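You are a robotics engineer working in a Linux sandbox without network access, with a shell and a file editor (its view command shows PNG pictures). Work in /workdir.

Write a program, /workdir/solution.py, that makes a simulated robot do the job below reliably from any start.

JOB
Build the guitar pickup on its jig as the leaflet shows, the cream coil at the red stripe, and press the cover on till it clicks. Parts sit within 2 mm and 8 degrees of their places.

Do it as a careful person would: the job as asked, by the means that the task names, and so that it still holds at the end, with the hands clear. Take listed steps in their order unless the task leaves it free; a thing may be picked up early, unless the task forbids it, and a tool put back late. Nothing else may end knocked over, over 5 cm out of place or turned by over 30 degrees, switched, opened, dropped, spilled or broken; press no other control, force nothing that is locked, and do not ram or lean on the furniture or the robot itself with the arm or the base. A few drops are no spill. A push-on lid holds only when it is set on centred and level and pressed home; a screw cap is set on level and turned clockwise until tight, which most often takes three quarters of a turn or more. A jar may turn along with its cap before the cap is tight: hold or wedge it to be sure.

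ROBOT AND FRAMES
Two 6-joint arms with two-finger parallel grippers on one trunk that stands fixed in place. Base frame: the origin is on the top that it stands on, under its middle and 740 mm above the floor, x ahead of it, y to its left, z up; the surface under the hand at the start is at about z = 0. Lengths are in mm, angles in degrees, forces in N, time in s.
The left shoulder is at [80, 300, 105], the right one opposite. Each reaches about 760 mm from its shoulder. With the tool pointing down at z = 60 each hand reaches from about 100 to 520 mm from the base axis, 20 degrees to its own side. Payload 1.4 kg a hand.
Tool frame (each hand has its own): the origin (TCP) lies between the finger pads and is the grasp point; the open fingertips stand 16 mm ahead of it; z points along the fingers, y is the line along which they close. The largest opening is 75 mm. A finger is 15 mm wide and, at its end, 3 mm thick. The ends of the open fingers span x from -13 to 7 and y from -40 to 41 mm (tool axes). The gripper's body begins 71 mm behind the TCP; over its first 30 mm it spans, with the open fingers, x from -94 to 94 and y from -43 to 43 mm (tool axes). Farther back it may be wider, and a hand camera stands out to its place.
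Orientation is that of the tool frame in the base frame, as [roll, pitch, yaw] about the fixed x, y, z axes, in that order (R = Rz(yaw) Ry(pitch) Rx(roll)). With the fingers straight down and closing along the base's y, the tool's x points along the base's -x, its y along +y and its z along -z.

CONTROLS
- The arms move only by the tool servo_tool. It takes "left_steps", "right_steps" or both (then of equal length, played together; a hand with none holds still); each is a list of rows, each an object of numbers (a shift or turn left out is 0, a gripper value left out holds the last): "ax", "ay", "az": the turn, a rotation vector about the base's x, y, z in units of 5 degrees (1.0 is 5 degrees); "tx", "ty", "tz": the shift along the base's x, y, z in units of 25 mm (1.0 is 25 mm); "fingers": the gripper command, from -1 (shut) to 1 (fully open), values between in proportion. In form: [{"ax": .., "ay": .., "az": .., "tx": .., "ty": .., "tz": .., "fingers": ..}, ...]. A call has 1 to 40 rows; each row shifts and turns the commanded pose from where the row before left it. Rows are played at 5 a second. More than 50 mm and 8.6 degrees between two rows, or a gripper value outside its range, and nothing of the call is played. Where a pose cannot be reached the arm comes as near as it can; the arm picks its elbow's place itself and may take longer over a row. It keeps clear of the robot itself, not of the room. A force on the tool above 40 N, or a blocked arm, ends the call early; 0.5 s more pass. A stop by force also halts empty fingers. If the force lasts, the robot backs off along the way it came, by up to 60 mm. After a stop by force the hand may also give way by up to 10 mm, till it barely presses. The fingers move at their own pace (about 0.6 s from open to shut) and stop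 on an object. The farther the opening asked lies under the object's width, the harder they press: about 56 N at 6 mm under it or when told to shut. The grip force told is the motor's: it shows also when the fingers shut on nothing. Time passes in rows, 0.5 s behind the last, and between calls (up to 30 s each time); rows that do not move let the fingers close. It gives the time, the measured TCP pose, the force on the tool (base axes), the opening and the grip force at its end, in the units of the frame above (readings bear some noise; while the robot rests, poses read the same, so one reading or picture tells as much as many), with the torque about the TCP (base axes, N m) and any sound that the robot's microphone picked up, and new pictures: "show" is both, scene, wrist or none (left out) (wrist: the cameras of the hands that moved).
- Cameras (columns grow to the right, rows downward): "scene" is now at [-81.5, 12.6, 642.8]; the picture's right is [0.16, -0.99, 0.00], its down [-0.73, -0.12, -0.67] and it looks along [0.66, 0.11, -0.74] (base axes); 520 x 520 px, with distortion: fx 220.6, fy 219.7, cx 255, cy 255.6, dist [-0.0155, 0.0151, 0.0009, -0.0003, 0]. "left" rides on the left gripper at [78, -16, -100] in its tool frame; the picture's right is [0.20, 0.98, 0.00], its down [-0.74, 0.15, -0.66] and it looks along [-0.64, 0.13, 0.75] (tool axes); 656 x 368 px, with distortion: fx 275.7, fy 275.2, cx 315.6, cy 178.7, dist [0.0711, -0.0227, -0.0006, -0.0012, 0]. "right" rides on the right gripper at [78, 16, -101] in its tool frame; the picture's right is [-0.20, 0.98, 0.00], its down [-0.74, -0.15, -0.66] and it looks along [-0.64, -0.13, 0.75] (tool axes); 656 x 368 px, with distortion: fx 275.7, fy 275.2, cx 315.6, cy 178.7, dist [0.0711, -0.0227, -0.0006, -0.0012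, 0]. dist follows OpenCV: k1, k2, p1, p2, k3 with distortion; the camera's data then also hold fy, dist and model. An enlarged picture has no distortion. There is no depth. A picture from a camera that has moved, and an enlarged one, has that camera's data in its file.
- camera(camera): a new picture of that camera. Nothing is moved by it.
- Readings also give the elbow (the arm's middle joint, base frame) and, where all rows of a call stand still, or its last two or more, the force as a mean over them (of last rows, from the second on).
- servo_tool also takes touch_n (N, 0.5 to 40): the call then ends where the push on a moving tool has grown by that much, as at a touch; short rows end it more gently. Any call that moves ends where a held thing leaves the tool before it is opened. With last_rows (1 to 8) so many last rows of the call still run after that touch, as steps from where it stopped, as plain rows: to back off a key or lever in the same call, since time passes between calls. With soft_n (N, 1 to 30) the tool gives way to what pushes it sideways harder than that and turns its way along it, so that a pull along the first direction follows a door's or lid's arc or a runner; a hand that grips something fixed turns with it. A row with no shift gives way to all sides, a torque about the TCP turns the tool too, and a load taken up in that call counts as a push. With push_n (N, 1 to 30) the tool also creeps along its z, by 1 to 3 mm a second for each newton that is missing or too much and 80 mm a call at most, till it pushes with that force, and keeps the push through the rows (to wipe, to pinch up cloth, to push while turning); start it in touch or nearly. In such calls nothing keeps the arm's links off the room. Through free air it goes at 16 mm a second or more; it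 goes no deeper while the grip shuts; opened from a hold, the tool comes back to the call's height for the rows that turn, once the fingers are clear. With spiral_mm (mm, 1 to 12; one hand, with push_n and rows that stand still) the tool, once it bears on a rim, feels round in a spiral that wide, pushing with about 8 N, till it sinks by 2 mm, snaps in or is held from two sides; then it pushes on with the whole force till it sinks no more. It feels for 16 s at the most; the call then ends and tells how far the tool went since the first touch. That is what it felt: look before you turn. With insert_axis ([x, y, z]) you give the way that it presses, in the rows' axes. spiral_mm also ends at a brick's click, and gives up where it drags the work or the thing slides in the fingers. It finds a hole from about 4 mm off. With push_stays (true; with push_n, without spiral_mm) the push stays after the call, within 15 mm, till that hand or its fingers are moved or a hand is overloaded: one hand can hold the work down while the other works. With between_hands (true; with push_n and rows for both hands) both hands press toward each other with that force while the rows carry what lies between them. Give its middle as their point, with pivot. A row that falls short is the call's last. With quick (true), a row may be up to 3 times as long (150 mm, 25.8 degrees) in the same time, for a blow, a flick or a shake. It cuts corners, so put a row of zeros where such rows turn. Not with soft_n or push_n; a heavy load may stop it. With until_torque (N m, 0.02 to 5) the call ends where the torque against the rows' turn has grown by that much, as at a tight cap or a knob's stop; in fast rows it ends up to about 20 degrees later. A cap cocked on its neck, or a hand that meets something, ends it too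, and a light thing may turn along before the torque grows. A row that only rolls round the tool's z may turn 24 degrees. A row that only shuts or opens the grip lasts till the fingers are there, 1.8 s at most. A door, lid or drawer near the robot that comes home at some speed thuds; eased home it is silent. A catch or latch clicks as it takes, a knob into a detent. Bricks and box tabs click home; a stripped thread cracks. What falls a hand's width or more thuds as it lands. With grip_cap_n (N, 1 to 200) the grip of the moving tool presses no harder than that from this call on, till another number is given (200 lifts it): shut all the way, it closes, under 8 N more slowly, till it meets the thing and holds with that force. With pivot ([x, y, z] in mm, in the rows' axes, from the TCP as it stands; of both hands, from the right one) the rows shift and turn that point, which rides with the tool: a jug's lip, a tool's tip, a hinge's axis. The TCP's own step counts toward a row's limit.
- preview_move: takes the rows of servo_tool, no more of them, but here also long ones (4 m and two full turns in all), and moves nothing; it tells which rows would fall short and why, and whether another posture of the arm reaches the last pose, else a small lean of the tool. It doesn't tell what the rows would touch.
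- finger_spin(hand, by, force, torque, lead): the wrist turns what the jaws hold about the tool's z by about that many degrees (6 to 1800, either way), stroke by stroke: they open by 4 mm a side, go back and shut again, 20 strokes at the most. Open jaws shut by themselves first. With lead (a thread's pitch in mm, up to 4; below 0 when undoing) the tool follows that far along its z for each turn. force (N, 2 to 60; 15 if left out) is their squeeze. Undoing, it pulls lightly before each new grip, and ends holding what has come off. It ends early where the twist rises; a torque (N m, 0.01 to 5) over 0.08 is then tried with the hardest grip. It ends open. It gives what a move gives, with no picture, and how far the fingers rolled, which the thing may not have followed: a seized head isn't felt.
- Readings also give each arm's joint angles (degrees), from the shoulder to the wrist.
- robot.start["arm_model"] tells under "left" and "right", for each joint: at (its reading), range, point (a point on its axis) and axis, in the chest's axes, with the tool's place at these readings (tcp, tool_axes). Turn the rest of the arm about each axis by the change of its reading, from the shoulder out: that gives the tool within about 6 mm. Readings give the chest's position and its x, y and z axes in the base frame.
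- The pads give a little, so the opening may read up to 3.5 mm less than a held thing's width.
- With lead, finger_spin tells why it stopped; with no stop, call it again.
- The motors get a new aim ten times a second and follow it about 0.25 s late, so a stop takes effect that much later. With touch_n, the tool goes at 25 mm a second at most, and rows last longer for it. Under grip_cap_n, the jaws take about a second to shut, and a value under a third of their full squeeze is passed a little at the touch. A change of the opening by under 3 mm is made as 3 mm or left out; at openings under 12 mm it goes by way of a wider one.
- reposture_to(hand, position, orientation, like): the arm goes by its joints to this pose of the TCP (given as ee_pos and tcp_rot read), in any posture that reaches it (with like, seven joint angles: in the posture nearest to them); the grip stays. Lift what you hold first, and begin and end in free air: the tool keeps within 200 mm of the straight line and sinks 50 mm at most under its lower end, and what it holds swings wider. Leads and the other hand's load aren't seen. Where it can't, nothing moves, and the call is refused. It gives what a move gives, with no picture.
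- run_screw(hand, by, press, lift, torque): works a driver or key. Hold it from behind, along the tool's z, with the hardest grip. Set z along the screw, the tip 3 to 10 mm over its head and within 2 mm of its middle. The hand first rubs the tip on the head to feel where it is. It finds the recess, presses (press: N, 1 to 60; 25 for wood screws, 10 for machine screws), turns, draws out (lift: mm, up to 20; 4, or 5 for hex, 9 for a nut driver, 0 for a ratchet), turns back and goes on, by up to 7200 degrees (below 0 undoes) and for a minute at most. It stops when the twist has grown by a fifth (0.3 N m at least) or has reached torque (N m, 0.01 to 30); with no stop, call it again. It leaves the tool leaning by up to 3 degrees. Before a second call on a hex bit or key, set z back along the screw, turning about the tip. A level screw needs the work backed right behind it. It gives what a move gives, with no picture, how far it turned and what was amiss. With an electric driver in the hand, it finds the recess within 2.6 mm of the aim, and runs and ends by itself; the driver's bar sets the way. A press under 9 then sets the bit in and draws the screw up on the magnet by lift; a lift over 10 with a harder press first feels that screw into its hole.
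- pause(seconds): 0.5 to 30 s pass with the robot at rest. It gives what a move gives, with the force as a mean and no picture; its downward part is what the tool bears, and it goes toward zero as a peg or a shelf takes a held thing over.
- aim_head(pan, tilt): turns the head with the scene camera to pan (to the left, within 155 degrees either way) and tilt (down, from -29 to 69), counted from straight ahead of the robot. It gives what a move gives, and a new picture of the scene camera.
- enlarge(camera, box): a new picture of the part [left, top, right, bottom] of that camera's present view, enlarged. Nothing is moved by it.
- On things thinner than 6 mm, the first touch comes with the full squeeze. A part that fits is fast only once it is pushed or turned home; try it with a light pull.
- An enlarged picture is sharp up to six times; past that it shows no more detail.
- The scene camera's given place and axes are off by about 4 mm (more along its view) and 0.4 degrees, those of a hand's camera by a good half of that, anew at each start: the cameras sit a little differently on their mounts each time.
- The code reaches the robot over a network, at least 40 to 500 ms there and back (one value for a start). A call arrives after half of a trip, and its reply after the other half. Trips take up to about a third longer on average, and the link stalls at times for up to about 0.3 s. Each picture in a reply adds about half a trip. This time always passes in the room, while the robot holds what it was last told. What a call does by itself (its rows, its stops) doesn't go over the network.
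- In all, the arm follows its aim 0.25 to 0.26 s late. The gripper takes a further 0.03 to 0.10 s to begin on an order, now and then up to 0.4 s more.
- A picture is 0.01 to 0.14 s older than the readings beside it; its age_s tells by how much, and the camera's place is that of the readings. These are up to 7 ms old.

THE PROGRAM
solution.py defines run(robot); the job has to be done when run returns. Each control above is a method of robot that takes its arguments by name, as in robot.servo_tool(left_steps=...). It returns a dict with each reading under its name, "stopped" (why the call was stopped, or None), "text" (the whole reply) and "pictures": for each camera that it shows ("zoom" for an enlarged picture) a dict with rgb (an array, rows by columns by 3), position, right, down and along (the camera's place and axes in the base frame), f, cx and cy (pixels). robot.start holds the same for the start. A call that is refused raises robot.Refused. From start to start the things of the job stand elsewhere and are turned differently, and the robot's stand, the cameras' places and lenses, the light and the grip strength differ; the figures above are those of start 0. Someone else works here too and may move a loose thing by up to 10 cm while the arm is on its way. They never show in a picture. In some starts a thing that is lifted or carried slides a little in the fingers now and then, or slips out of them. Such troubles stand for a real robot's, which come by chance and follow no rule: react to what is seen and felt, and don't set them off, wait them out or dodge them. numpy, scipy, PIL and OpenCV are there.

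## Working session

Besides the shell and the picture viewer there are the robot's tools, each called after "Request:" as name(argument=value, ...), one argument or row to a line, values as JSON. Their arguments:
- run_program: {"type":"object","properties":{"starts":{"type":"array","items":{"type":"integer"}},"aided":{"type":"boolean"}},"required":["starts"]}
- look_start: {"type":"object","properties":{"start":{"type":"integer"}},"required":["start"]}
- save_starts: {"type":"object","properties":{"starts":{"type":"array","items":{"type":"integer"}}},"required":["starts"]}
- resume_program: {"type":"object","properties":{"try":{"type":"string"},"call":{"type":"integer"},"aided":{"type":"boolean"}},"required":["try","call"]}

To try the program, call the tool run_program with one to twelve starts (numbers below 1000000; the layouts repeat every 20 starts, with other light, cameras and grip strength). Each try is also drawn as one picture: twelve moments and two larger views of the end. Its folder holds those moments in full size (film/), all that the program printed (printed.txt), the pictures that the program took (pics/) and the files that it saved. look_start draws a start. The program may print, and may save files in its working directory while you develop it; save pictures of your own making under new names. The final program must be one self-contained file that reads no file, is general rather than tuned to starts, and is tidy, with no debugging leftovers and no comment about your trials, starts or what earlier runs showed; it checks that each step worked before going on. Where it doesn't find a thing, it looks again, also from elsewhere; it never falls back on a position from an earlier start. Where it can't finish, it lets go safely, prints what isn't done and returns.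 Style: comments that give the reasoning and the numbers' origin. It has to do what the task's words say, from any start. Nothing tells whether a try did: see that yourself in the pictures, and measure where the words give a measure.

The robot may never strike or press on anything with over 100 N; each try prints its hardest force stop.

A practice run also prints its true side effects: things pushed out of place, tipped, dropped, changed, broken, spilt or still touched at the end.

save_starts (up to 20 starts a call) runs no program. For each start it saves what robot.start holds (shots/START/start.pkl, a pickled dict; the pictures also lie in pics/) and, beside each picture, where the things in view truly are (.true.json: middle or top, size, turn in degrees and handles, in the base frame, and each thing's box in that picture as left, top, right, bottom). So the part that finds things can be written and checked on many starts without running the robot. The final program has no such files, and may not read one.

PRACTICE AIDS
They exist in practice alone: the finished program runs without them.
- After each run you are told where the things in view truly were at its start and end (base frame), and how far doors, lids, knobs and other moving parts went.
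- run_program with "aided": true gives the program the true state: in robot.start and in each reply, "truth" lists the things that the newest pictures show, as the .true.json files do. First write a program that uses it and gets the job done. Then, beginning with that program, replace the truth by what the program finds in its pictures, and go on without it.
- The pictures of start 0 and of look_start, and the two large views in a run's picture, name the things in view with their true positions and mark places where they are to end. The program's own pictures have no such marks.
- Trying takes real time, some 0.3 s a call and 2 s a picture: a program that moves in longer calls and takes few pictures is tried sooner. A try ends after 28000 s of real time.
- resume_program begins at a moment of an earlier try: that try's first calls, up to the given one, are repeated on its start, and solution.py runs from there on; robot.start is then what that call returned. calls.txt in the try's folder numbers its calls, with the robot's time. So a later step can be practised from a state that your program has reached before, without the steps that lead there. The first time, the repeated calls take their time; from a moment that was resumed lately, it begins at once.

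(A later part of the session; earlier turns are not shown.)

```bash
cd /workdir; cat dev/head.txt; cat dev/src/a_geom.py dev/src/b_parts.py dev/src/c_view.py
```

```text
"""Builds a guitar pickup on its jig, in the leaflet's order: baseplate, magnet, two spacers, the cream coil at the
red stripe and the black one, six silver poles in the cream coil, six gold ones in the black, and the cover.

The scene camera maps the table by fitting edge models of the parts to its pictures. The arms' readings are
millimetres and degrees off, so the hand's camera finds the hand's true pose from the jig and the boards before
each fine move. Each part is looked at before it is taken, in the fingers and in its place; when a step fails, the
table is mapped anew and the step is tried again.
"""
import itertools
from collections import defaultdict

import cv2
import numpy as np
from scipy.linalg import block_diag
from scipy.spatial.transform import Rotation

EX, EY, EZ = np.eye(3)


# ---------------------------------------------------------------- poses (4 x 4, mm and degrees)

def turn(w):
    """Rotation matrix of a rotation vector given in degrees."""
    return cv2.Rodrigues(np.radians(np.asarray(w, float)))[0]


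def turn_of(R):
    return Rotation.from_matrix(R).as_rotvec(degrees=True)


def pose(R=None, p=(0, 0, 0)):
    T = np.eye(4)
    if R is not None:
        T[:3, :3] = R
    T[:3, 3] = p
    return T


def at(x=0.0, y=0.0, z=0.0, yaw=0.0):
    return pose(turn([0, 0, yaw]), (x, y, z))


def inv(T):
    return pose(T[:3, :3].T, -T[:3, :3].T @ T[:3, 3])


def carry(T, X):
    return np.asarray(X, float) @ T[:3, :3].T + T[:3, 3]


def nudged(T, d):
    """T shifted by d[:3] and turned about its own origin by d[3:], in the parent's axes."""
    return pose(turn(d[3:]) @ T[:3, :3], T[:3, 3] + d[:3])


def offset(A, B):
    """The nudge that takes pose B to pose A."""
    return np.r_[A[:3, 3] - B[:3, 3], turn_of(A[:3, :3] @ B[:3, :3].T)]


def norm(v):
    return np.sqrt(np.square(v).sum(-1))


def cross(a, b):
    return a[..., [1, 2, 0]] * b[..., [2, 0, 1]] - a[..., [2, 0, 1]] * b[..., [1, 2, 0]]


def unit(v):
    v = np.asarray(v, float)
    return v / np.maximum(norm(v)[..., None], 1e-12)


def beside(p, a, b):
    """Distance of a point from the line between a and b."""
    return norm(p - a - np.clip((p - a) @ (b - a) / norm(b - a) ** 2, 0, 1) * (b - a))


def soft(x, none, full):
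    return np.clip((x - none) / (full - none), 0, 1)


def angle(u, v):
    return float(np.degrees(np.arccos(np.clip(unit(u) @ unit(v), -1, 1))))


def raised(T, by):
    return pose(T[:3, :3], T[:3, 3] + by * EZ)


def both(R):
    """The rotation R for the shift and the turn of a nudge at once."""
    return block_diag(R, R)


def heading(v):
    return float(np.degrees(np.arctan2(v[1], v[0])))


# ---------------------------------------------------------------- shapes

def rect(length, width, z, r=0.0, x=0.0, y=0.0, n=5):
    """Level outline of a rectangle with corners of radius r, anticlockwise."""
    out = []
    for k, (sx, sy) in enumerate(((1, 1), (-1, 1), (-1, -1), (1, -1))):
        for a in np.radians(90 * k + (np.linspace(0, 90, n) if r else np.zeros(1))):
            out.append((x + sx * (length / 2 - r) + r * np.cos(a), y + sy * (width / 2 - r) + r * np.sin(a), z))
    return np.array(out)


def circle(r, z, x=0.0, y=0.0, n=20):
    a = np.arange(n) * 2 * np.pi / n
    return np.c_[x + r * np.cos(a), y + r * np.sin(a), np.full(n, z)]


def stadium(length, width, z, n=13):
    a = np.radians(np.linspace(-90, 90, n))
    half = np.c_[(length - width) / 2 + width / 2 * np.cos(a), width / 2 * np.sin(a), np.full(n, z)]
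    return np.r_[half, half * [-1, -1, 1]]


class Shape:
    """Convex solids (which hide things and are kept clear of) and points along visible edges.

    An edge point has its place, its direction, the normals of the two faces that meet there, a
    weight, whether the edge is smooth (it then shows only as part of the outline) and the edge's number.
    A patch is a point on a face with the colour that it has."""

    def __init__(self, step):
        self.step, self.solids, self.balls, self.radius = step, [], np.zeros((0, 4)), 0.0
        self.edges, self.corners, self.patches = np.zeros((0, 15)), np.zeros((0, 3)), np.zeros((0, 4))

    def _edge(self, a, b, n1, n2, weight, smooth):
        length = norm(b - a)
        n = max(1, int(length / self.step + 0.47))
        X = a + (np.arange(n)[:, None] + 0.5) / n * (b - a)
        rest = np.r_[unit(b - a), n1, n2, weight * min(1.0, length / self.step), smooth, len(self.edges)]
        self.edges = np.r_[self.edges, np.c_[X, np.tile(rest, (n, 1))]]

    def body(self, *rings, weight=1.0, solid=True, skip=()):
        """A convex body through level outlines, lowest first; rings in skip show no edge."""
        n = len(rings[0])
        sides = []
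        for lo, hi in zip(rings, rings[1:]):
            sides.append(unit(cross(np.roll(hi, -1, 0) - lo, hi - np.roll(lo, -1, 0))))
        faces = [np.tile(-EZ, (n, 1))] + sides + [np.tile(EZ, (n, 1))]
        for k, ring in enumerate(rings if weight else ()):
            for i in range(n):
                if k not in skip:
                    n1, n2 = faces[k][i], faces[k + 1][i]
                    self._edge(ring[i], ring[(i + 1) % n], n1, n2, weight, n1 @ n2 > 0.9)
                if k and norm(ring[i] - rings[k - 1][i]) > 1.75:
                    n1, n2 = faces[k][i - 1], faces[k][i]
                    self._edge(rings[k - 1][i], ring[i], n1, n2, weight, n1 @ n2 > 0.8)
        V = np.vstack(rings)
        self.corners = np.r_[self.corners, V]
        self.radius = float(norm(self.corners).max())
        if solid:
            A = np.vstack(sides + [-EZ, EZ])
            self.solids.append((A, (A @ V.T).max(1), V))
            self.balls = np.r_[self.balls, [[*(V.max(0) + V.min(0)) / 2, norm(np.ptp(V, axis=0)) / 2]]]
        return self

    def block(self, length, width, z0, z1, x=0.0, y=0.0, **how):
        return self.body(rect(length, width, z0, x=x, y=y), rect(length, width, z1, x=x, y=y), **how)

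    def line(self, a, b, n1, n2, weight=1.0):
        self._edge(a, b, n1, n2, weight, False)

    def mark(self, ring, normal=EZ, weight=1.0):
        """A closed line on a face: a hole's rim or a painted patch."""
        for a, b in zip(ring, np.roll(ring, -1, 0)):
            self.line(a, b, normal, normal, weight)
        return self

    def paint(self, ring, colour):
        """Patches of that colour along a closed line."""
        for a, b in zip(ring, np.roll(ring, -1, 0)):
            X = np.linspace(a, b, int(norm(b - a) / (1.5 * self.step)) + 1, endpoint=False)
            self.patches = np.r_[self.patches, np.c_[X + 0.1 * EZ, np.full(len(X), colour)]]
        return self

    def gap(self, X):
        """Distance of points from the solids, below 0 inside (too small off edges and corners)."""
        return np.min([(X @ A.T - b).max(1) for A, b, _ in self.solids], axis=0)

    def hides(self, eye, X, margin):
        """Which points lie behind a solid, as seen from the eye; the solids are grown by margin."""
        D = X - eye
        hidden = np.zeros(len(X), bool)
        middles = self.balls[:, :3] - eye
        grazed = norm(middles) ** 2 - (unit(D) @ middles.T) ** 2 < (self.balls[:, 3] + 2 + margin) ** 2
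        for k in np.flatnonzero(grazed.any(0)):
            A, b, near = *self.solids[k][:2], grazed[:, k] & ~hidden
            rate = D[near] @ A.T
            rate[np.abs(rate) < 1e-9] = 1e-9
            t = (b + margin - A @ eye) / rate
            hidden[near] = np.where(rate < 0, t, 0).max(1) < np.where(rate > 0, t, 1).min(1).clip(None, 1)
        return hidden


class Body:
    """Something with a pose T. It may ride on a carrier; link is then its pose on that."""

    def __init__(self, link, shape=None, carrier=None):
        self.link, self.shape, self.carrier = link, shape, carrier

    @property
    def T(self):
        return self.link if self.carrier is None else self.carrier.T @ self.link

    @T.setter
    def T(self, T):
        self.link = T if self.carrier is None else inv(self.carrier.T) @ T

    @property
    def p(self):
        return self.T[:3, 3]

    def ride(self, carrier):
        T = self.T
        self.carrier = carrier
        self.T = T

    def corners(self):
        return carry(self.T, self.shape.corners)

    def gap(self, X):
        """Distance of points from the body, as far as it is under 12 mm."""
        gap, near = np.full(len(X), 99.0), np.flatnonzero(norm(X - self.p) < self.shape.radius + 12)
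        if len(near):
            gap[near] = self.shape.gap(carry(inv(self.T), X[near]))
        return gap

    def skin(self):
        """Some hundred points on the body's edges and on its solids' upper and lower faces."""
        E = self.shape.edges
        faces = [V + (V.mean(0) - V) * [k, k, 0] for _, _, V in self.shape.solids[:2] for k in (0.5, 1)]
        return carry(self.T, np.vstack([E[::len(E) // 250 + 1, :3]] + faces))
# ---------------------------------------------------------------- the parts
# All sizes were measured by fitting these models to close pictures taken from several sides.
# x runs along a part's length and z up; the jig's red stripe is on its -y side.

SIGNS = (1, -1)
CORNERS = list(itertools.product(SIGNS, SIGNS))
GREY, WOOD, GREEN, RED = range(8, 12)   # a view's colour maps come after its eight edge maps


def jig_shape():
    s = Shape(2.0)
    s.body(rect(124, 75.4, 0), rect(124, 75.4, 13), rect(122.6, 74, 13.65), skip=(0,), weight=0.4)
    s.block(104, 51.8, 13.65, 21.7)
    s.body(rect(64.6, 29.5, 21.7), rect(64.6, 29.5, 30.7), rect(62.5, 27.4, 32))
    s.mark(rect(90, 8.3, 13.75, y=-31.75), weight=0.5)
    s.paint(rect(85, 3, 13.65, y=-31.75), RED).paint(rect(99, 47, 21.7), WOOD)
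    s.paint(rect(112, 55, 13.65, y=2.5)[[0, 1, 2, 1, 0, 3]], GREY)
    for k in SIGNS:
        s.body(*(circle(r, z, 39 * k, n=12) for r, z in ((1.3, 21.7), (1.3, 26), (0.4, 28.1))))
    return s


def board_shape():
    s = Shape(3.0).block(189, 169, 0, BOARD_TOP, skip=(0,), weight=0.3).mark(rect(180, 160, BOARD_TOP))
    s.paint(rect(174, 154, BOARD_TOP), GREEN).paint(rect(184.5, 164.5, BOARD_TOP), WOOD)
    return s.paint(rect(199, 179, 0), GREY)


def coil_board_shape():
    s = board_shape()
    for length, width, top, x, y in ((54, 20, 27.6, -40, 45), (36, 8, 20, 45, 45),
                                     (30, 8.6, 20, 45, -5), (30, 8.6, 20, 45, -50)):
        s.block(length, width, BOARD_TOP, top, x, y, skip=(0,))
    for y in (-5, -50):   # the spacers' blocks tell which way round the board lies
        s.paint(rect(26, 2, 20, x=45, y=y), WOOD).paint(rect(26, 2, BOARD_TOP, x=-45, y=y), GREEN)
    return s


def pole_board_shape():
    s = board_shape()
    s.body(rect(164, 72, BOARD_TOP, 3.3, y=-35.5), rect(164, 72, 20.1, 3.3, y=-35.5))
    s.paint(rect(158, 66, 20.1, y=-35.5), WOOD).paint(rect(170, 78, BOARD_TOP, y=-35.5), GREEN)
    for x, y in RACK_HOLES:
        s.mark(circle(2.68, 20.1, x, y, 8), weight=3)
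    return s


def baseplate_shape():
    """The origin is on the plate's upper face."""
    s = Shape(1.2).block(68, 36.1, -1.2, 0, weight=0)
    ear = np.array([(32.8, -6), (41, -6), (42.4, -5.4), (43, -4), (43, 4), (42.4, 5.4), (41, 6), (32.8, 6)])

    def stud(length, width, taper, x, y):
        s.body(rect(length, width, 0, x=x, y=y), rect(length - taper, width - taper, 2.1, x=x, y=y), weight=0.4)

    for k in SIGNS:
        s.block(48, 1.2, 0, 1.9, y=17.45 * k, skip=(0,), weight=0.6)
        s.block(60, 1, -4.9, -1.2, y=17.5 * k, skip=(1,), weight=0.6)
        s.block(1.2, 12, -10.8, -1.2, x=33.4 * k, skip=(1,))
        s.body(*(np.c_[k * ear, np.full(8, z)] for z in (-10.8, -9.6)))
        s.mark(circle(1.65, -9.6, 39 * k, n=12), weight=2)
        stud(2.15, 8.2, 1.3, 30.4 * k, 0)
        s.line(np.array([34 * k, -18, 0]), np.array([34 * k, 18, 0]), EZ, k * EX)
    for a, b in CORNERS:
        # Between the corners the plate's side is flush with the rim and the skirt, and shows no edge.
        s.line(np.array([24 * a, 17.9 * b, 0]), np.array([34 * a, 17.9 * b, 0]), EZ, b * EY, 0.6)
        s.body(*(circle(r, z, 20 * a, 9 * b, 12) for r, z in ((1.1, 0), (1.1, 8.7), (0.33, 10.75))), weight=1.5)
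        stud(3.7, 5.7, 1.9, 10 * a, 9.4 * b)
        stud(2.35, 3.5, 1.3, 29.5 * a, 14.75 * b)
    return s


def bobbin_shape():
    s = Shape(1.2)
    s.body(stadium(66.7, 17.3, 4.05), stadium(66.7, 17.3, 5.52))
    s.body(stadium(66.7, 17.3, -5.52), stadium(66.7, 17.3, -4.05))
    s.body(stadium(65.5, 16.1, -4.05), stadium(65.5, 16.1, 4.05), weight=0.4)
    for side in SIGNS:
        for x in HOLES:
            s.mark(circle(2.54, 5.52 * side, x, n=14), side * EZ)
        for k in SIGNS:
            s.mark(circle(1.33, 5.52 * side, 20 * k, n=8), side * EZ)
    return s


def cover_shape():
    """A frame: its outline gives the edges, its four walls and its rim are the solids."""
    h = 9.77
    s = Shape(1.5).body(rect(71, 39, -h, 2.1), rect(71, 39, h, 2.1), solid=False)
    s.mark(rect(63, 32, h, 6, n=7))
    foot = rect(69, 37, -h)
    for a, b in zip(foot, np.roll(foot, -1, 0)):
        s.line(a, b, *[cross(EZ, unit(b - a))] * 2, weight=0.5)
    for k in SIGNS:
        s.block(69, 1, -h, h, y=19 * k, weight=0).block(1, 37, -h, h, x=35 * k, weight=0)
        s.block(69, 3.5, h - 0.8, h, y=17.75 * k, weight=0).block(4, 37, h - 0.8, h, x=33.5 * k, weight=0)
    return s


def pole_shape():
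    s = Shape(0.7).body(*(circle(r, z) for r, z in ((1.8, -9), (2.38, -8.38), (2.38, 8.38), (1.8, 9))))
    s.edges[np.abs(s.edges[:, 2]) < 8.3, 12] = 0.55   # its side mirrors what is round it, so its ends show best
    return s


def finger_shape(side):
    """In tool axes with the grip shut: a wedge whose edge is straight on the camera's side."""
    def ring(back, thick):
        far = FINGER_EDGE - 11 - 0.92 * min(back, 36.5)
        return rect(FINGER_EDGE - far, thick - 0.4, TIP - back, x=(FINGER_EDGE + far) / 2, y=side * (thick + 0.4) / 2)
    s = Shape(1.0).body(ring(27.3, 8.15), ring(1, 3.35), ring(0, 2.6), skip=(0, 1))
    s.body(ring(36.5, 11.7), ring(27.3, 8.15), skip=(0, 1))
    return s.body(ring(87, 28), ring(36.5, 11.7), weight=0)


BOARD_TOP = 12.0
HOLES = 10.0 * (np.arange(6) - 2.5)
RACK_HOLES = list(itertools.product(2.6 * HOLES, (-55.5, -15.5)))
TIP = 16.0            # the fingertips, along the tool's z
FINGER_EDGE = 5.5     # the fingers' straight edge, along the tool's x
FINGERS = [finger_shape(side) for side in SIGNS]
PALM = Shape(1.0).block(100, 190, -110, -66, x=-44, weight=0)   # the gripper's body, as far as it hides things
# ---------------------------------------------------------------- pictures

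class View(Body):
    """A picture without distortion. Its pose is the camera's: x right, y down, z ahead."""

    def __init__(self, picture):
        self.f, self.c = picture["f"], np.array([picture["cx"], picture["cy"]], float)
        rgb = np.ascontiguousarray(picture["rgb"], np.uint8)
        if picture.get("dist") is not None:
            K = np.array([[self.f, 0, self.c[0]], [0, picture["fy"], self.c[1]], [0, 0, 1]])
< truncated lines 372-438 >
        colours. Where the blind bodies hide the view they tell nothing either way."""
        small = cv2.resize(self.image, None, fx=1 / shrink, fy=1 / shrink, interpolation=cv2.INTER_AREA)
        light = cv2.GaussianBlur(small, (0, 0), 1.5).mean(2) + DARK
        gx, gy = (cv2.Sobel(small, cv2.CV_32F, k, 1 - k) / 8 for k in (1, 0))
        xx, xy, yy = (cv2.GaussianBlur((a * b).mean(2), (0, 0), 0.6) / light ** 2
                      for a, b in ((gx, gx), (gx, gy), (gy, gy)))
        out = []
        for a in np.arange(8) * np.pi / 8:
            across = float(np.cos(2 * a)) * (xx - yy) + float(2 * np.sin(2 * a)) * xy
            out.append(np.maximum(across, 0) / (xx + yy + CLEAR_EDGE ** 2))
        out = np.array(out + colour_shares(small), np.float32)
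        out[:, cv2.dilate(self.cover(blind, shrink), np.ones((3, 3))) > 0] = UNSEEN
        return out


def tints(rgb):
    """(redness, yellowness): log ratios of red to green and of green to blue, which shadows leave alone."""
    c = np.log(rgb + 4.0)
    return c[..., 0] - c[..., 1], c[..., 1] - c[..., 2]


def colour_shares(rgb):
    """Grey has the tints (0.08, 0.07), wood (0.3, 0.45), the mats (-0.45, 0.3), the stripe (1.1, 0.15);
    the cameras' casts shift them by 0.06."""
    a, b = tints(rgb)
    green, red = soft(-a, 0.08, 0.25), soft(a - b, 0.3, 0.55)
    wood = soft(b, 0.2, 0.33) * (1 - green) * (1 - red)
    return [1 - wood - green - red, wood, green, red]


UNSEEN = 0.4         # a map's value where it sees nothing: between a miss and a match
DARK = 30.0          # grey levels added to the brightness that contrast is divided by: shadows are grainy
FAINT_EDGE = 0.008   # contrast per pixel that the grain alone seldom reaches
CLEAR_EDGE = 0.025   # contrast per pixel from which an edge counts in full


def seen_rows(view, body, screens=(), most=500, border=3):
    """The rows of the body's edge points that the view can show; screens are (body, margin) of what
    may stand in the way."""
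    shape, T, E = body.shape, body.T, body.shape.edges
    eye = carry(inv(T), view.p)
    ray = unit(eye - E[:, :3])
    a, b = (ray * E[:, 6:9]).sum(1), (ray * E[:, 9:12]).sum(1)
    rows = np.flatnonzero(np.where(E[:, 13] > 0, a * b < 0, np.maximum(a, b) > 0.1))
    X = carry(T, E[rows, :3])
    rows = rows[view.sees(X, border)]
    if len(rows) > most:
        rows = rows[np.linspace(0, len(rows) - 1, most).astype(int)]
    rows = rows[~shape.hides(eye, E[rows, :3], -0.08)]
    X = carry(T, E[rows, :3])
    keep = ~hidden(view, X, [screen for screen in screens if screen[0] is not body])
    return rows[keep]


def hidden(view, X, screens):
    out = np.zeros(len(X), bool)
    for body, margin in screens if len(X) else ():
        back = inv(body.T)
        out |= body.shape.hides(carry(back, view.p), carry(back, X), margin)
    return out


def projected(view, body, rows):
    """Pixels of these edge points, and their edges' normals in the picture."""
    T, E = body.T, body.shape.edges[rows]
    X = carry(T, E[:, :3])
    uv = view.pixel(X)
    return uv, unit(view.pixel(X + 0.2 * E[:, 3:6] @ T[:3, :3].T) - uv)[:, ::-1] * [1, -1]


def seen_edges(view, body, screens=(), most=500):
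    rows = seen_rows(view, body, screens, most)
    return rows, *projected(view, body, rows)


def edges_near(view, uv, normal, reach):
    """The three best edges within reach pixels along each normal: (distances, clearness 0 to 1)."""
    s = np.arange(-np.ceil(reach) - 2, np.ceil(reach) + 2.1)
    side = normal[:, ::-1] * [1, -1]
    P = uv[:, None, None] + s[None, :, None, None] * normal[:, None, None] \
        + np.array([-1.3, 0, 1.3])[None, None, :, None] * side[:, None, None]
    line = view.colours(P).mean(2)
    slope = norm(line[:, 2:] - line[:, :-2]) / (2 * 3 ** 0.5)
    lo, mid, hi = slope[:, :-2], slope[:, 1:-1], slope[:, 2:]
    contrast = mid / (line[:, 2:-2].mean(2) + DARK)
    clear = np.where((mid >= lo) & (mid > hi) & (contrast > FAINT_EDGE),
                     contrast ** 2 / (contrast ** 2 + CLEAR_EDGE ** 2), 0)
    where = s[2:-2] + 0.5 * (lo - hi) / np.minimum(lo - 2 * mid + hi, -1e-6)
    best = np.argsort(-clear * np.exp(-0.5 * (s[2:-2] / reach) ** 2), axis=1)[:, :3]
    return np.take_along_axis(where, best, 1), np.take_along_axis(clear, best, 1)


def seen_patches(view, body, screens, border=3):
    P = body.shape.patches
    X = carry(body.T, P[:, :3])
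    keep = view.sees(X, border)
    keep[keep] = ~hidden(view, X[keep], [(body, -0.08)] + [screen for screen in screens if screen[0] is not body])
    return X[keep], P[keep, 3].astype(int)


def way_of(normal):
    """The edge map that shows edges with these normals."""
    return np.round(np.arctan2(normal[:, 1], normal[:, 0]) / (np.pi / 8)).astype(int) % 8


def template(view, bodies, screens, most=150, border=3):
    """What the bodies should look like: (points, the map that each should be high in, weights)."""
    parts = [(np.zeros((0, 3)), np.zeros(0, int), np.zeros(0))]
    for body in bodies:
        rows = seen_rows(view, body, screens, most, border)
        way = way_of(projected(view, body, rows)[1])
        parts.append((carry(body.T, body.shape.edges[rows, :3]), way, body.shape.edges[rows, 12]))
        X, colour = seen_patches(view, body, screens, border)
        parts.append((X, colour, np.ones(len(X))))
    return [np.concatenate(part) for part in zip(*parts)]


def share_in_sight(view, body, screens):
    return template(view, [body], screens, 200)[2].sum() / (template(view, [body], (), 200)[2].sum() + 1e-6)


def shift_scores(maps, uv, which, weight, reach, shrink):
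    """How well (0 to 1) a template fits the maps at each shift up to reach pixels."""
    r = int(np.ceil(reach / shrink))
    total = np.zeros((2 * r + 1, 2 * r + 1), np.float32)
    for k, (u, v), w in zip(which, np.round((uv + 0.5) / shrink - 0.5).astype(int), weight.tolist()):
        patch = maps[k, max(v - r, 0):max(v + r + 1, 0), max(u - r, 0):max(u + r + 1, 0)]
        total[max(r - v, 0):, max(r - u, 0):][:patch.shape[0], :patch.shape[1]] += w * (patch - UNSEEN)
    return UNSEEN + total / max(weight.sum(), 1e-6)


def peaks(scores, most, least=0.0):
    """(score, column, row) of the highest local maxima."""
    v, u = np.nonzero((scores >= cv2.dilate(scores, np.ones((5, 5)))) & (scores > least))
    return [(float(scores[v[k], u[k]]), u[k], v[k]) for k in np.argsort(-scores[v, u])[:most]]


def spread(shift, tilt, yaw=None, height=None):
    """Covariance of a nudge from its standard deviations."""
    return np.diag(np.square([shift, shift, shift if height is None else height,
                              tilt, tilt, tilt if yaw is None else yaw])).astype(float)


class Fit:
    """Fits the poses of the free bodies to the pictures' edges by Gauss-Newton, and moves them there.

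    free gives each body's covariance about the pose that it has in priors, or else has now; it may
    hold a view's carrier. sights are (view, body, screens), and reaches the search widths in pixels,
    one for each round. share and count then tell, for each body, what part of its visible edge the
    pictures confirm and how much is visible; cov has the free bodies' new covariances."""

    def __init__(self, free, sights, reaches=(6, 4, 2.5, 2), priors=None):
        self.share, self.count, self.cov = defaultdict(float), defaultdict(float), dict(free)
        self.slot = {body: slice(6 * k, 6 * k + 6) for k, body in enumerate(free)}
        priors = {body: body.T for body in free} | (priors or {})
        stiff = block_diag(*(np.linalg.inv(cov) for cov in free.values()))
        if not sights:
            return
        for k, reach in enumerate(reaches):
            if k % 3 == 0:
                seen = [seen_rows(*sight) for sight in sights]
            terms = [self._terms(view, body, rows, reach) for (view, body, _), rows in zip(sights, seen)]
            slope, where, clear, weight, shared = (np.concatenate(part) for part in zip(*terms))
            if not len(slope):
                return
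            first = np.flatnonzero(shared)
            away = np.concatenate([offset(body.T, priors[body]) for body in free])
            d = np.zeros(len(away))
            for width in (0.7 * reach, 0.5 * reach, 0.35 * reach, 0.35 * reach):
                miss = where - (slope @ d)[:, None]
                liking = clear / (1 + (miss / max(width, 0.6)) ** 2) ** 2
                pick = liking.argmax(1)[:, None]
                miss, liking = (np.take_along_axis(x, pick, 1)[:, 0] for x in (miss, liking))
                w = weight * liking / max(1.2, width) ** 2
                # The points of one straight edge share an error, which more points do not average out.
                A = np.c_[slope, miss]
                sums = np.add.reduceat(A * w[:, None], first)
                N = (A.T * w) @ A - (sums.T / (np.add.reduceat(w, first) + shared[first] ** -2)) @ sums
                H = N[:-1, :-1] + stiff
                d += np.linalg.solve(H, N[:-1, -1] - stiff @ (away + d))
            for body, slot in self.slot.items():
                body.T = nudged(body.T, d[slot])
        cov = np.linalg.inv(H)
        self.cov = {body: cov[slot, slot] for body, slot in self.slot.items()}
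        for (_, body, _), (slope, where, clear, weight, _) in zip(sights, terms):
            hit = np.minimum(1, 2 * clear) * np.exp(-0.5 * ((where - (slope @ d)[:, None]) / 0.8) ** 2)
            self.share[body] += weight @ hit.max(1)
            self.count[body] += weight.sum()
        for body, count in self.count.items():
            self.share[body] /= max(count, 1.0)

    def _terms(self, view, body, rows, reach):
        """Per edge point: how the nudges move it across its edge, the edges near it, its weight and,
        at each edge's first point, the edge's own error in pixels (0.08 mm, more for a vague edge)."""
        slope, E = np.zeros((len(rows), 6 * len(self.slot))), body.shape.edges[rows]
        if not len(rows):
            return slope, np.zeros((0, 3)), np.zeros((0, 3)), np.zeros(0), np.zeros(0)
        uv, normal = projected(view, body, rows)
        X = carry(body.T, E[:, :3])
        Y = carry(inv(view.T), X)
        g = np.c_[normal, -(normal * Y[:, :2]).sum(1) / Y[:, 2]] * (view.f / Y[:, 2:]) @ view.T[:3, :3].T
        for mover, sign in ((body, 1), (view, -1), (view.carrier, -1)):
            if mover in self.slot:
                slope[:, self.slot[mover]] = sign * np.c_[g, np.radians(cross(X - mover.p, g))]
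        shared = np.hypot(0.2, 0.08 / E[:, 12].clip(0.25, 1) * view.f / Y[:, 2]) * (np.diff(E[:, 14], prepend=-1) != 0)
        return slope, *edges_near(view, uv, normal, reach), E[:, 12], shared


def guesses(view, mover, cov, bodies, screens):
    """Poses of the mover, within cov of the present one, at which the bodies roughly fit the picture.

    A crowd of poses improves by differential evolution, on finer and finer maps."""
    prior, sign, root = mover.T, 1 if mover in bodies else -1, np.linalg.cholesky(cov)
    # What rides with the camera stays in place in the picture, and so is masked there.
    blind = [body for body, _ in screens if view.carrier is body.carrier is not None and body not in bodies]
    screens = [screen for screen in screens if screen[0] not in blind]
    rng = np.random.default_rng(0)
    crowd = np.zeros((1, 6))

    def pixels(Z, X):
        d, back = sign * Z @ root.T, view.T[:3, :3].T
        R = back @ Rotation.from_rotvec(d[:, 3:], degrees=True).as_matrix()
        shift = ((d[:, :3] + prior[:3, 3] - view.p) @ back.T) if sign > 0 else \
            (R @ d[:, :3, None])[..., 0] + back @ (prior[:3, 3] - view.p)
        Y = R.astype(np.float32) @ (X - prior[:3, 3]).T.astype(np.float32) + shift[..., None].astype(np.float32)
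        return Y[:, :2] * (view.f / np.maximum(Y[:, 2:], 10)) + view.c[:, None].astype(np.float32)

    X = template(view, bodies, screens, 20)[0]
    reach = 2.5 * np.median(pixels(rng.normal(0, 1.3, (40, 6)), X).std(0).max(0)) if len(X) > 5 else 0
    if reach < 5:
        return [prior]
    X, which, weight = template(view, bodies, screens, 150, -0.6 * min(reach, 60))
    some = rng.permutation(len(X))[:400]
    X, which, weight = X[some], which[some], (weight[some] / weight[some].sum()).astype(np.float32)
    for shrink in [k for k in (8, 4) if k < reach / 3] + [2]:
        maps = np.pad(view.maps(shrink, blind), ((0, 0), (1, 1), (1, 1)), constant_values=UNSEEN)

        def score(Z):
            u, v = ((pixels(Z, X) + 0.5) / shrink + 1).astype(np.int32).transpose(1, 0, 2)
            found = maps[which, v.clip(0, maps.shape[1] - 1), u.clip(0, maps.shape[2] - 1)]
            return found @ weight - 0.002 * np.square(Z).sum(1)

        crowd = np.r_[crowd[:70], rng.normal(0, 1, (1200, 6)) * rng.uniform(0.5, 1.6, (1200, 1))]
        value = score(crowd)
        order = np.argsort(-value)[:120]
        crowd, value = crowd[order], value[order]
        for _ in range(10):
            a, b, c = rng.integers(len(crowd), size=(3, len(crowd)))
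            leaders = crowd[np.argsort(-value)[a // 4]]
            step = rng.uniform(0.2, 0.8, (len(crowd), 1))
            new = crowd + step * (crowd[b] - crowd[c] + (leaders - crowd) * (a % 2)[:, None])
            new_value = score(new)
            crowd, value = np.where((new_value > value)[:, None], new, crowd), np.maximum(new_value, value)
    order = np.argsort(-value)[:40]
    uv, out = pixels(crowd[order], X), []
    for k in range(len(order)):
        if value[order[k]] > value.max() - 0.05 and all(np.abs(uv[k] - uv[j]).mean() > 3 for j in out):
            out.append(k)
    return [nudged(prior, root @ crowd[order[k]]) for k in out[:3]] + [prior] * (sign > 0)


def agreement(view, bodies, screens, fit):
    """How much (0 to 1) of the fitted bodies' edges and colours the picture confirms."""
    hits, count = sum(fit.share[b] * fit.count[b] for b in bodies), sum(fit.count[b] for b in bodies)
    for body in bodies:
        X, colour = seen_patches(view, body, screens)
        if len(X):
            hits += np.array(colour_shares(view.colours(view.pixel(X))))[colour - GREY, np.arange(len(X))].sum()
            count += len(X)
    return hits / max(count, 10)


def seek(view, mover, cov, bodies, screens, others=None):
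    """Like Fit for one view, but from as far off as cov allows.

    The mover is the camera, its carrier or the one body; others are further free bodies."""
    priors, sights = {mover: mover.T}, [(view, body, screens) for body in bodies]
    starts, tried = guesses(view, mover, cov, bodies, screens), []
    for mover.T in starts if len(starts) > 1 else ():
        fit = Fit({mover: cov}, sights, (9, 6, 4, 2.5), priors)
        tried.append((agreement(view, bodies, screens, fit), mover.T))
    mover.T = max(tried, key=lambda t: t[0])[1] if tried else starts[0]
    return Fit({mover: cov} | (others or {}), sights, (4, 2.5, 2) if tried else (8, 5, 3.5, 2.5, 2, 2), priors)
```

```bash
cd /workdir; sed -n 1,82p dev/src/c_view.py; cat dev/src/d_arm.py
```

```text
# ---------------------------------------------------------------- pictures

class View(Body):
    """A picture without distortion. Its pose is the camera's: x right, y down, z ahead."""

    def __init__(self, picture):
        self.f, self.c = picture["f"], np.array([picture["cx"], picture["cy"]], float)
        rgb = np.ascontiguousarray(picture["rgb"], np.uint8)
        if picture.get("dist") is not None:
            K = np.array([[self.f, 0, self.c[0]], [0, picture["fy"], self.c[1]], [0, 0, 1]])
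            square = K.copy()
            square[1, 1] = self.f
            maps = cv2.initUndistortRectifyMap(K, np.asarray(picture["dist"], float), None, square,
                                               rgb.shape[1::-1], cv2.CV_32FC1)
            rgb = cv2.remap(rgb, *maps, cv2.INTER_CUBIC, borderMode=cv2.BORDER_REPLICATE)
        self.rgb = rgb
        self.size = np.array(rgb.shape[1::-1])
        self.foreign = np.zeros(rgb.shape[:2], np.uint8)   # pixels known to show no part
        self.image = cv2.GaussianBlur(rgb.astype(np.float32), (0, 0), 0.7)
        axes = np.array([picture["right"], picture["down"], picture["along"]], float).T
        self.told = pose(Rotation.from_matrix(axes).as_matrix(), picture["position"])
        super().__init__(self.told)

    def pixel(self, X):
        Y = carry(inv(self.T), X)
        return self.c + self.f * Y[..., :2] / np.maximum(Y[..., 2:], 1.0)

    def ray(self, uv):
        d = (np.asarray(uv, float) - self.c) / self.f
        return np.concatenate([d, np.ones_like(d[..., :1])], -1) @ self.T[:3, :3].T

    def on_level(self, uv, z):
        d = self.ray(uv)
        return self.T[:3, 3] + d * ((z - self.T[2, 3]) / d[..., 2])[..., None]

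    def holds(self, uv, border=3):
        return np.all((uv >= border) & (uv < self.size - border), axis=-1)

    def sees(self, X, border=3):
        return self.holds(self.pixel(X), border) & ((X - self.p) @ self.T[:3, 2] > 30)

    def scale(self, X):
        """Pixels to the millimetre at that place."""
        return self.f / max(1.0, (X - self.T[:3, 3]) @ self.T[:3, 2])

    def shows(self, body):
        """Whether any of the body may lie in the picture."""
        depth = (body.p - self.p) @ self.T[:3, 2]
        r = 1.5 * body.shape.radius
        return depth > -r and (depth < r or self.holds(self.pixel(body.p), -r * self.f / (depth - r / 2)))

    def box(self, X, least):
        """A box of the picture's own shape round these points, at least that wide."""
        uv = np.array([[0, 0], self.size]) if X is None else self.pixel(X).clip(0, self.size)
        share = min(1.0, max(least / self.size[0], *((np.ptp(uv, axis=0) + 8) / self.size)))
        corner = ((uv.min(0) + uv.max(0) - share * self.size) / 2).clip(0, (1 - share) * self.size)
        return [int(v) for v in np.r_[corner, corner + share * self.size]]

    def colours(self, uv, image=None):
        uv = np.asarray(uv, np.float32)
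        flat = uv.reshape(-1, 2)
        pad = np.zeros((-len(flat) % 512, 2), np.float32)
        out = cv2.remap(self.image if image is None else image, np.r_[flat, pad].reshape(-1, 512, 2), None,
                        cv2.INTER_LINEAR, borderMode=cv2.BORDER_REPLICATE)
        return out.reshape(len(flat) + len(pad), -1)[:len(flat)].reshape(uv.shape[:-1] + (-1,))

    def cover(self, bodies, shrink=1):
        """Which pixels these bodies take up."""
        mask = np.zeros(np.round(self.size[::-1] / shrink).astype(int), np.uint8)
        for body in bodies:
            for _, _, corners in body.shape.solids:
                uv = ((self.pixel(carry(body.T, corners)) + 0.5) / shrink - 0.5).clip(-9999, 9999)
                cv2.fillConvexPoly(mask, cv2.convexHull(np.round(uv).astype(np.int32)), 1)
        return mask

    def maps(self, shrink, blind=()):
        """Twelve maps from 0 to 1: how clearly an edge crosses each of eight directions, and the four
        colours. Where the blind bodies hide the view they tell nothing either way."""
        small = cv2.resize(self.image, None, fx=1 / shrink, fy=1 / shrink, interpolation=cv2.INTER_AREA)
        light = cv2.GaussianBlur(small, (0, 0), 1.5).mean(2) + DARK
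        gx, gy = (cv2.Sobel(small, cv2.CV_32F, k, 1 - k) / 8 for k in (1, 0))
        xx, xy, yy = (cv2.GaussianBlur((a * b).mean(2), (0, 0), 0.6) / light ** 2
# ---------------------------------------------------------------- an arm

JOINTS = [0, 1, 3, 4, 5, 6]   # the readings' third joint is a dummy
BASE, SHOULDER, ELBOW, PITCH, YAW, ROLL = range(6)
OPEN = 75.0
DOUBT = 1.5                   # degrees by which a joint's reading is off, where nothing more is known
MAST = np.array([10, 0])      # where the scene camera's mast stands


class Trouble(Exception):
    """A step did not work; the table has to be looked over before the next try."""


def tool_down(yaw=0.0, lean=0.0):
    """Fingers down, closing along the base's y turned by yaw; a lean above 0 lowers the camera."""
    return turn([0, 0, 180 + yaw]) @ turn([180, 0, 0]) @ turn([0, -lean, 0])


def row_of(d):
    return dict(zip(("tx", "ty", "tz", "ax", "ay", "az"), d / np.repeat([25, 5], 3)))


class Arm(Body):
    """One arm, driven joint by joint. T is the tool's true pose, as well as it is known.

    The true joint angles differ from the read ones by bias, which the hand's camera keeps up to date."""

    def __init__(self, robot, hand):
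        super().__init__(np.eye(4))
        self.robot, self.hand = robot, hand
        model, chest = robot.start["arm_model"][hand], np.array(robot.start["chest position"]).round()
        self.axes = unit(np.array(model["axis"])[JOINTS])
        self.points = np.array(model["point"])[JOINTS] + chest
        self.zero, self.limits = np.array(model["at"])[JOINTS], np.array(model["range"])[JOINTS]
        self.home = pose(Rotation.from_matrix(np.array(model["tool_axes"]).T).as_matrix(), model["tcp"] + chest)
        self.bias, self.doubt = np.zeros(6), np.eye(6) * DOUBT ** 2
        self.anchor = self.bias   # the bias that the last good landmarks gave
        # The friction bands in degrees: [for a push, for a pulse][going up in angle, going down][joint].
        self.band = np.tile([[[0.7, 1.4, 0.9, 0.7, 0.7, 0.7]], [[0.8, 1.8, 1.0, 0.8, 0.8, 0.75]]], (1, 2, 1))
        self.fingers = [Body(np.eye(4), shape, self) for shape in FINGERS]
        self.blind = self.fingers + [Body(np.eye(4), PALM, self)]   # what of the hand is in its camera's way
        self.held, self.taken, self.width, self.pictures = None, None, 0.0, 0
        self.adrift, self.clicked = False, False
        self.q = np.array(robot.start[hand + "_joint angles"])[JOINTS]
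        self.note(robot.start)
        self.aim = self.q.copy()
        self.lens = View(robot.start["pictures"][hand])
        self.told_mount = inv(self.chain(self.q)[0]) @ self.lens.told
        self.mount = self.told_mount

    def frames(self, q):
        """The tool's pose at these joint angles, and each joint's axis and a point on it."""
        T, axes, points = np.eye(4), [], []
        for axis, point, by in zip(self.axes, self.points, q - self.zero):
            axes.append(T[:3, :3] @ axis)
            points.append(carry(T, point))
            R = turn(axis * by)
            T = T @ pose(R, point - R @ point)
        return T @ self.home, np.array(axes), np.array(points)

    def chain(self, q):
        """The tool's pose at these joint angles, and its nudge per degree of each joint."""
        T, axes, points = self.frames(q)
        return T, np.r_[np.radians(cross(axes, T[:3, 3] - points)).T, axes.T]

    def solve(self, T, q):
        """The joint angles near q that give pose T, or None."""
        for _ in range(25):
            now, J = self.chain(q)
            step = np.linalg.lstsq(J, offset(T, now), rcond=1e-5)[0]
            q = q + step * min(1.0, 25 / max(np.abs(step).max(), 1e-9))
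            if np.abs(step).max() < 2e-3:
                return q if norm(offset(T, now)) < 0.1 else None
        return None

    def posture(self, T, margin=3.0):
        """True joint angles for pose T with the elbow up and that margin to all limits, or None."""
        out = T[:2, 3] - self.points[BASE, :2]
        q = np.array([heading(out) * self.axes[BASE, 2], 20, 90, 60, 90, 0])
        now, J = self.chain(q)
        q[5] = np.clip(offset(T, now)[3:] @ J[3:, 5], -150, 150)
        q = self.solve(T, q)
        if q is None or np.minimum(q - self.bias - self.limits[:, 0], self.limits[:, 1] - q + self.bias).min() < margin:
            return None
        return q

    def room(self, q):
        """How far the arm is from where the robot would stop it, to keep clear of its upper arm, its column and
        the camera's mast. The distances were fitted to what preview_move allows; they hold for the read angles."""
        T, _, points = self.frames(q - self.bias)
        upper, column = points[[SHOULDER, ELBOW]], points[BASE] * [1, 1, 0] + np.outer((0, 70), EZ)
        body, nose, camera, tcp = carry(T, [(-44, 0, -50), (-44, 0, 0), (78, self.mount[1, 3], -160), (0, 0, 0)])
        return min(beside(body, *upper) - 115, beside(nose, *upper) - 92, beside(camera, *upper) - 77,
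                   beside(body, *column) - 146, beside(tcp, *column) - 96, norm(body[:2] - MAST) - 146,
                   beside(MAST, *points[[ELBOW, PITCH], :2]) - 120)

    def note(self, reply):
        """Takes a reply's readings. The pose is read finer than the joint angles, so they come from it."""
        h, before = self.hand, self.q
        R = Rotation.from_euler("xyz", reply[h + "_tcp_rot"], degrees=True).as_matrix()
        self.q = np.array(reply[h + "_joint angles"])[JOINTS]
        self.read(pose(R, reply[h + "_ee_pos"]))
        self.opening, self.time = reply[h + "_grip_width"], reply["t"]
        heard = " ".join(line for line in reply["text"].splitlines() if line.startswith("heard"))
        self.clicked |= "snap" in heard or "click" in heard
        if heard: log('HEARD', heard)  #D
        for side, finger in zip(SIGNS, self.fingers):
            finger.link = at(y=side * max(self.opening, 0) / 2)
        # The bias drifts with the posture; the readings are good to 0.06 degrees; the base's gears have play.
        gone = np.abs(self.q - before)
        self.doubt += np.eye(6) * (min(0.012 * gone.max(), 0.6) ** 2 + 0.05 ** 2)
        self.doubt[BASE, BASE] += (0.3 * (gone[BASE] > 0.15) + min(0.012 * gone[BASE], 0.6)) ** 2
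        return reply

    def read(self, T):
        q = self.solve(T, self.q)
        self.q = self.q if q is None else q
        self.T, self.J = self.chain(self.q + self.bias)

    def play(self, aims, opening=None, **options):
        """One row for each of these joint aims, or more where a row would be too long."""
        rows, ends, todo = [], [self.aim], [q.clip(self.limits[:, 0] + 0.3, self.limits[:, 1] - 0.3) for q in aims[::-1]]
        while todo:
            d = offset(self.chain(todo[-1])[0], self.chain(ends[-1])[0])
            if norm(d[:3]) > 49 or norm(d[3:]) > 8.5:
                todo.append((todo[-1] + ends[-1]) / 2)
            else:
                ends.append(np.array(todo.pop()))
                rows.append(row_of(d))
        if opening is not None:
            rows[0]["fingers"] = 2 * opening / OPEN - 1
        for k in range(0, len(rows), 40):
            reply = self.note(self.robot.servo_tool(**{self.hand + "_steps": rows[k:k + 40]}, **options))
            self.aim = ends[min(k + 40, len(rows))]
            # Friction leaves a joint 3 degrees off at the most; more means that the robot has held it back.
            if reply["stopped"]:
                log('STOPPED', reply['stopped'], self.opening, reply[self.hand + '_force'], self.q - self.aim)  #D
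                self.resync()
                raise Trouble(reply["stopped"])
            if np.abs(self.q - self.aim).max() > 5 and not self.adrift:
                log('ASTRAY', self.q, self.q - self.aim, self.room(self.q + self.bias))  #D
                # Rows may not get it out again, so it goes back by its joints, some rows along the way it came.
                self.resync(ends[max(0, norm(np.array(ends) - self.q).argmin() - 4)])
                raise Trouble("the arm has not followed")
        if self.held and not self.holds():
            raise Trouble("the part has slipped out")
        return reply

    def holds(self):
        return self.opening > self.width / 2

    def steps(self, a, b, shift=35.0, spin=7.5):
        """Joint aims from a to b, about that many mm and degrees apart at the most."""
        d = self.chain((a + b) / 2)[1] @ (b - a)
        n = int(max(1, np.ceil(max(norm(d[:3]) / shift, norm(d[3:]) / spin, np.abs(b - a).max() / 11))))
        return [a + (b - a) * k / n for k in range(1, n + 1)]

    def resync(self, back=None):
        """A stopped call leaves the motors' aim unknown. An absolute move sets it, to the present posture
        unless one to go back to is given and can be reached."""
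        for q in [back] * (back is not None) + [self.q]:
            T, self.aim = self.chain(q)[0], q.copy()
            angles = Rotation.from_matrix(T[:3, :3]).as_euler("xyz", degrees=True)
            try:
                self.note(self.robot.reposture_to(hand=self.hand, position=T[:3, 3].tolist(),
                                                  orientation=angles.tolist(), like=np.insert(q, 2, 0).tolist()))
            except self.robot.Refused:
                log('RESYNC REFUSED')  #D
                self.adrift = True
            else:
                self.adrift = False
                return

    def lead(self, way, brief=False):
        """How far the aim has to lead each joint, the way that it is to go, before friction lets go."""
        return np.sign(way) * self.band[np.broadcast_to(brief, 6).astype(int), (way < 0).astype(int), range(6)]

    def follow(self, path, opening=None):
        """Goes through these true joint angles, with the aim leading by most of the friction."""
        aims, before = [], self.q
        for q in path:
            q = q - self.bias
            way = np.where(np.abs(q - before) > 0.3, q - before, 0)
            aims += [step + 0.8 * self.lead(way) for step in self.steps(before, q)]
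            before = q
        return self.play(aims + [aims[-1], before], opening)

    def nudge(self, dq, pace=0.8, learn=True, together=False):
        """Moves the joints by dq, pace degrees a row. A joint follows a brief pulse by half of what exceeds
        its friction band and a longer push by all of it; the bands are learned from what nudges achieve."""
        q, brief = self.q, np.abs(dq) < 0.55
        if together:
            brief[:] = brief.all()
        # A joint that is to stay keeps its aim, or it would creep on under its load.
        start, lead = np.where(dq, q, self.aim), self.lead(dq, brief)
        end = start + dq + (dq != 0) * (self.band[0, 0] - self.band[0, 1]) / 2
        n = 0 if brief.all() else int(np.ceil(np.abs(dq).max() / pace))
        aims = [start + ~brief * (lead + dq * min(1, k / n)) for k in range(1, n + 2) if n]
        if dq[brief].any():
            aims.append(np.where(brief, start + lead + 2 * dq, end))
        reply = self.play(aims + [end])
        short = (dq - (self.q - q)) * np.sign(dq) * np.where(brief, 2, 1)
        for j in np.flatnonzero(dq) if learn else ():
            k = int(brief[j]), int(dq[j] < 0), j
            self.band[k] = np.clip(self.band[k] + np.clip(0.5 * short[j], -0.3, 0.3), 0.2, 3.0 if j == SHOULDER else 2.0)
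        log('   nudge', dq, 'got', self.q - q);note_band(self, q, dq, brief, lead, learn)  #D
        return reply

    def grip(self, opening, **options):
        return self.play([self.aim] * 3, opening, **options)

    def trust(self, cov):
        """Takes over the pose T that a picture has corrected, with twice its covariance: older pictures fade."""
        q = self.solve(self.T, self.q + self.bias)
        if q is not None:
            back = np.linalg.inv(self.J)
            sizes, ways = np.linalg.eigh(2 * back @ cov @ back.T)
            self.bias, self.doubt = q - self.q, ways * sizes.clip(1e-6, DOUBT ** 2) @ ways.T
        self.T, self.J = self.chain(self.q + self.bias)

    def rise(self, q, link=np.eye(4)):
        """Joint steps that lift a point of the hand by 1 mm. The shoulder does it alone where its arc is
        steep, for the other joints then stay stuck and the path is known; else the wrist helps. Close to
        the base the shoulder has no lever, and the hand backs off along its own axis."""
        T, J = self.chain(q)
        J = np.r_[J[:3] + np.radians(cross(J[3:].T, T[:3, :3] @ link[:3, 3])).T, J[3:]]
        out = (T[:3, 3] - self.points[BASE]) * [1, 1, 0]
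        radial, v = unit(out) @ J[:3], np.zeros(6)
        if norm(out) < 140:
            team = [SHOULDER, ELBOW, PITCH]
            v[team] = np.linalg.solve([radial[team], J[2, team], np.ones(3)], [unit(out) @ T[:3, 2] / T[2, 2], 1, 0])
        else:
            team, slope = [SHOULDER, PITCH], radial[SHOULDER] / J[2, SHOULDER]
            v[team] = np.linalg.solve([radial[team], J[2, team]], [slope if abs(slope) < 0.33 else 0, 1])
        return np.where(np.abs(v) < 1e-6, 0, v)

    def picture(self, points=None, least=110):
        """An enlarged picture round these points; all of the view without any."""
        self.lens.T = self.T @ self.mount
        view = View(self.robot.enlarge(camera=self.hand, box=self.lens.box(points, least))["pictures"]["zoom"])
        # Where the camera is told to sit on the hand is averaged, for each reading is noisy by 0.3 mm.
        self.pictures += 1
        told = inv(self.chain(self.q)[0]) @ view.told
        self.told_mount = nudged(self.told_mount, offset(told, self.told_mount) / min(self.pictures + 1, 25))
        self.read(view.told @ inv(self.told_mount))
        view.carrier, view.link = self, self.mount
        return view

    def calibrate(self):
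        """Finds how the camera sits on the hand (off by 2.5 mm, 0.25 degrees) from the open fingers."""
        view = self.picture(carry(self.T, np.r_[rect(30, 96, -12, x=-9), rect(14, 90, TIP + 4)]))
        fit = seek(view, view, spread(2.5, 0.25), self.fingers, ())
        self.mount = view.link
        log('mount', self.hand, offset(self.mount, self.told_mount), [round(fit.share[f], 2) for f in self.fingers])  #D
        return min(fit.share[finger] for finger in self.fingers) > 0.4
```

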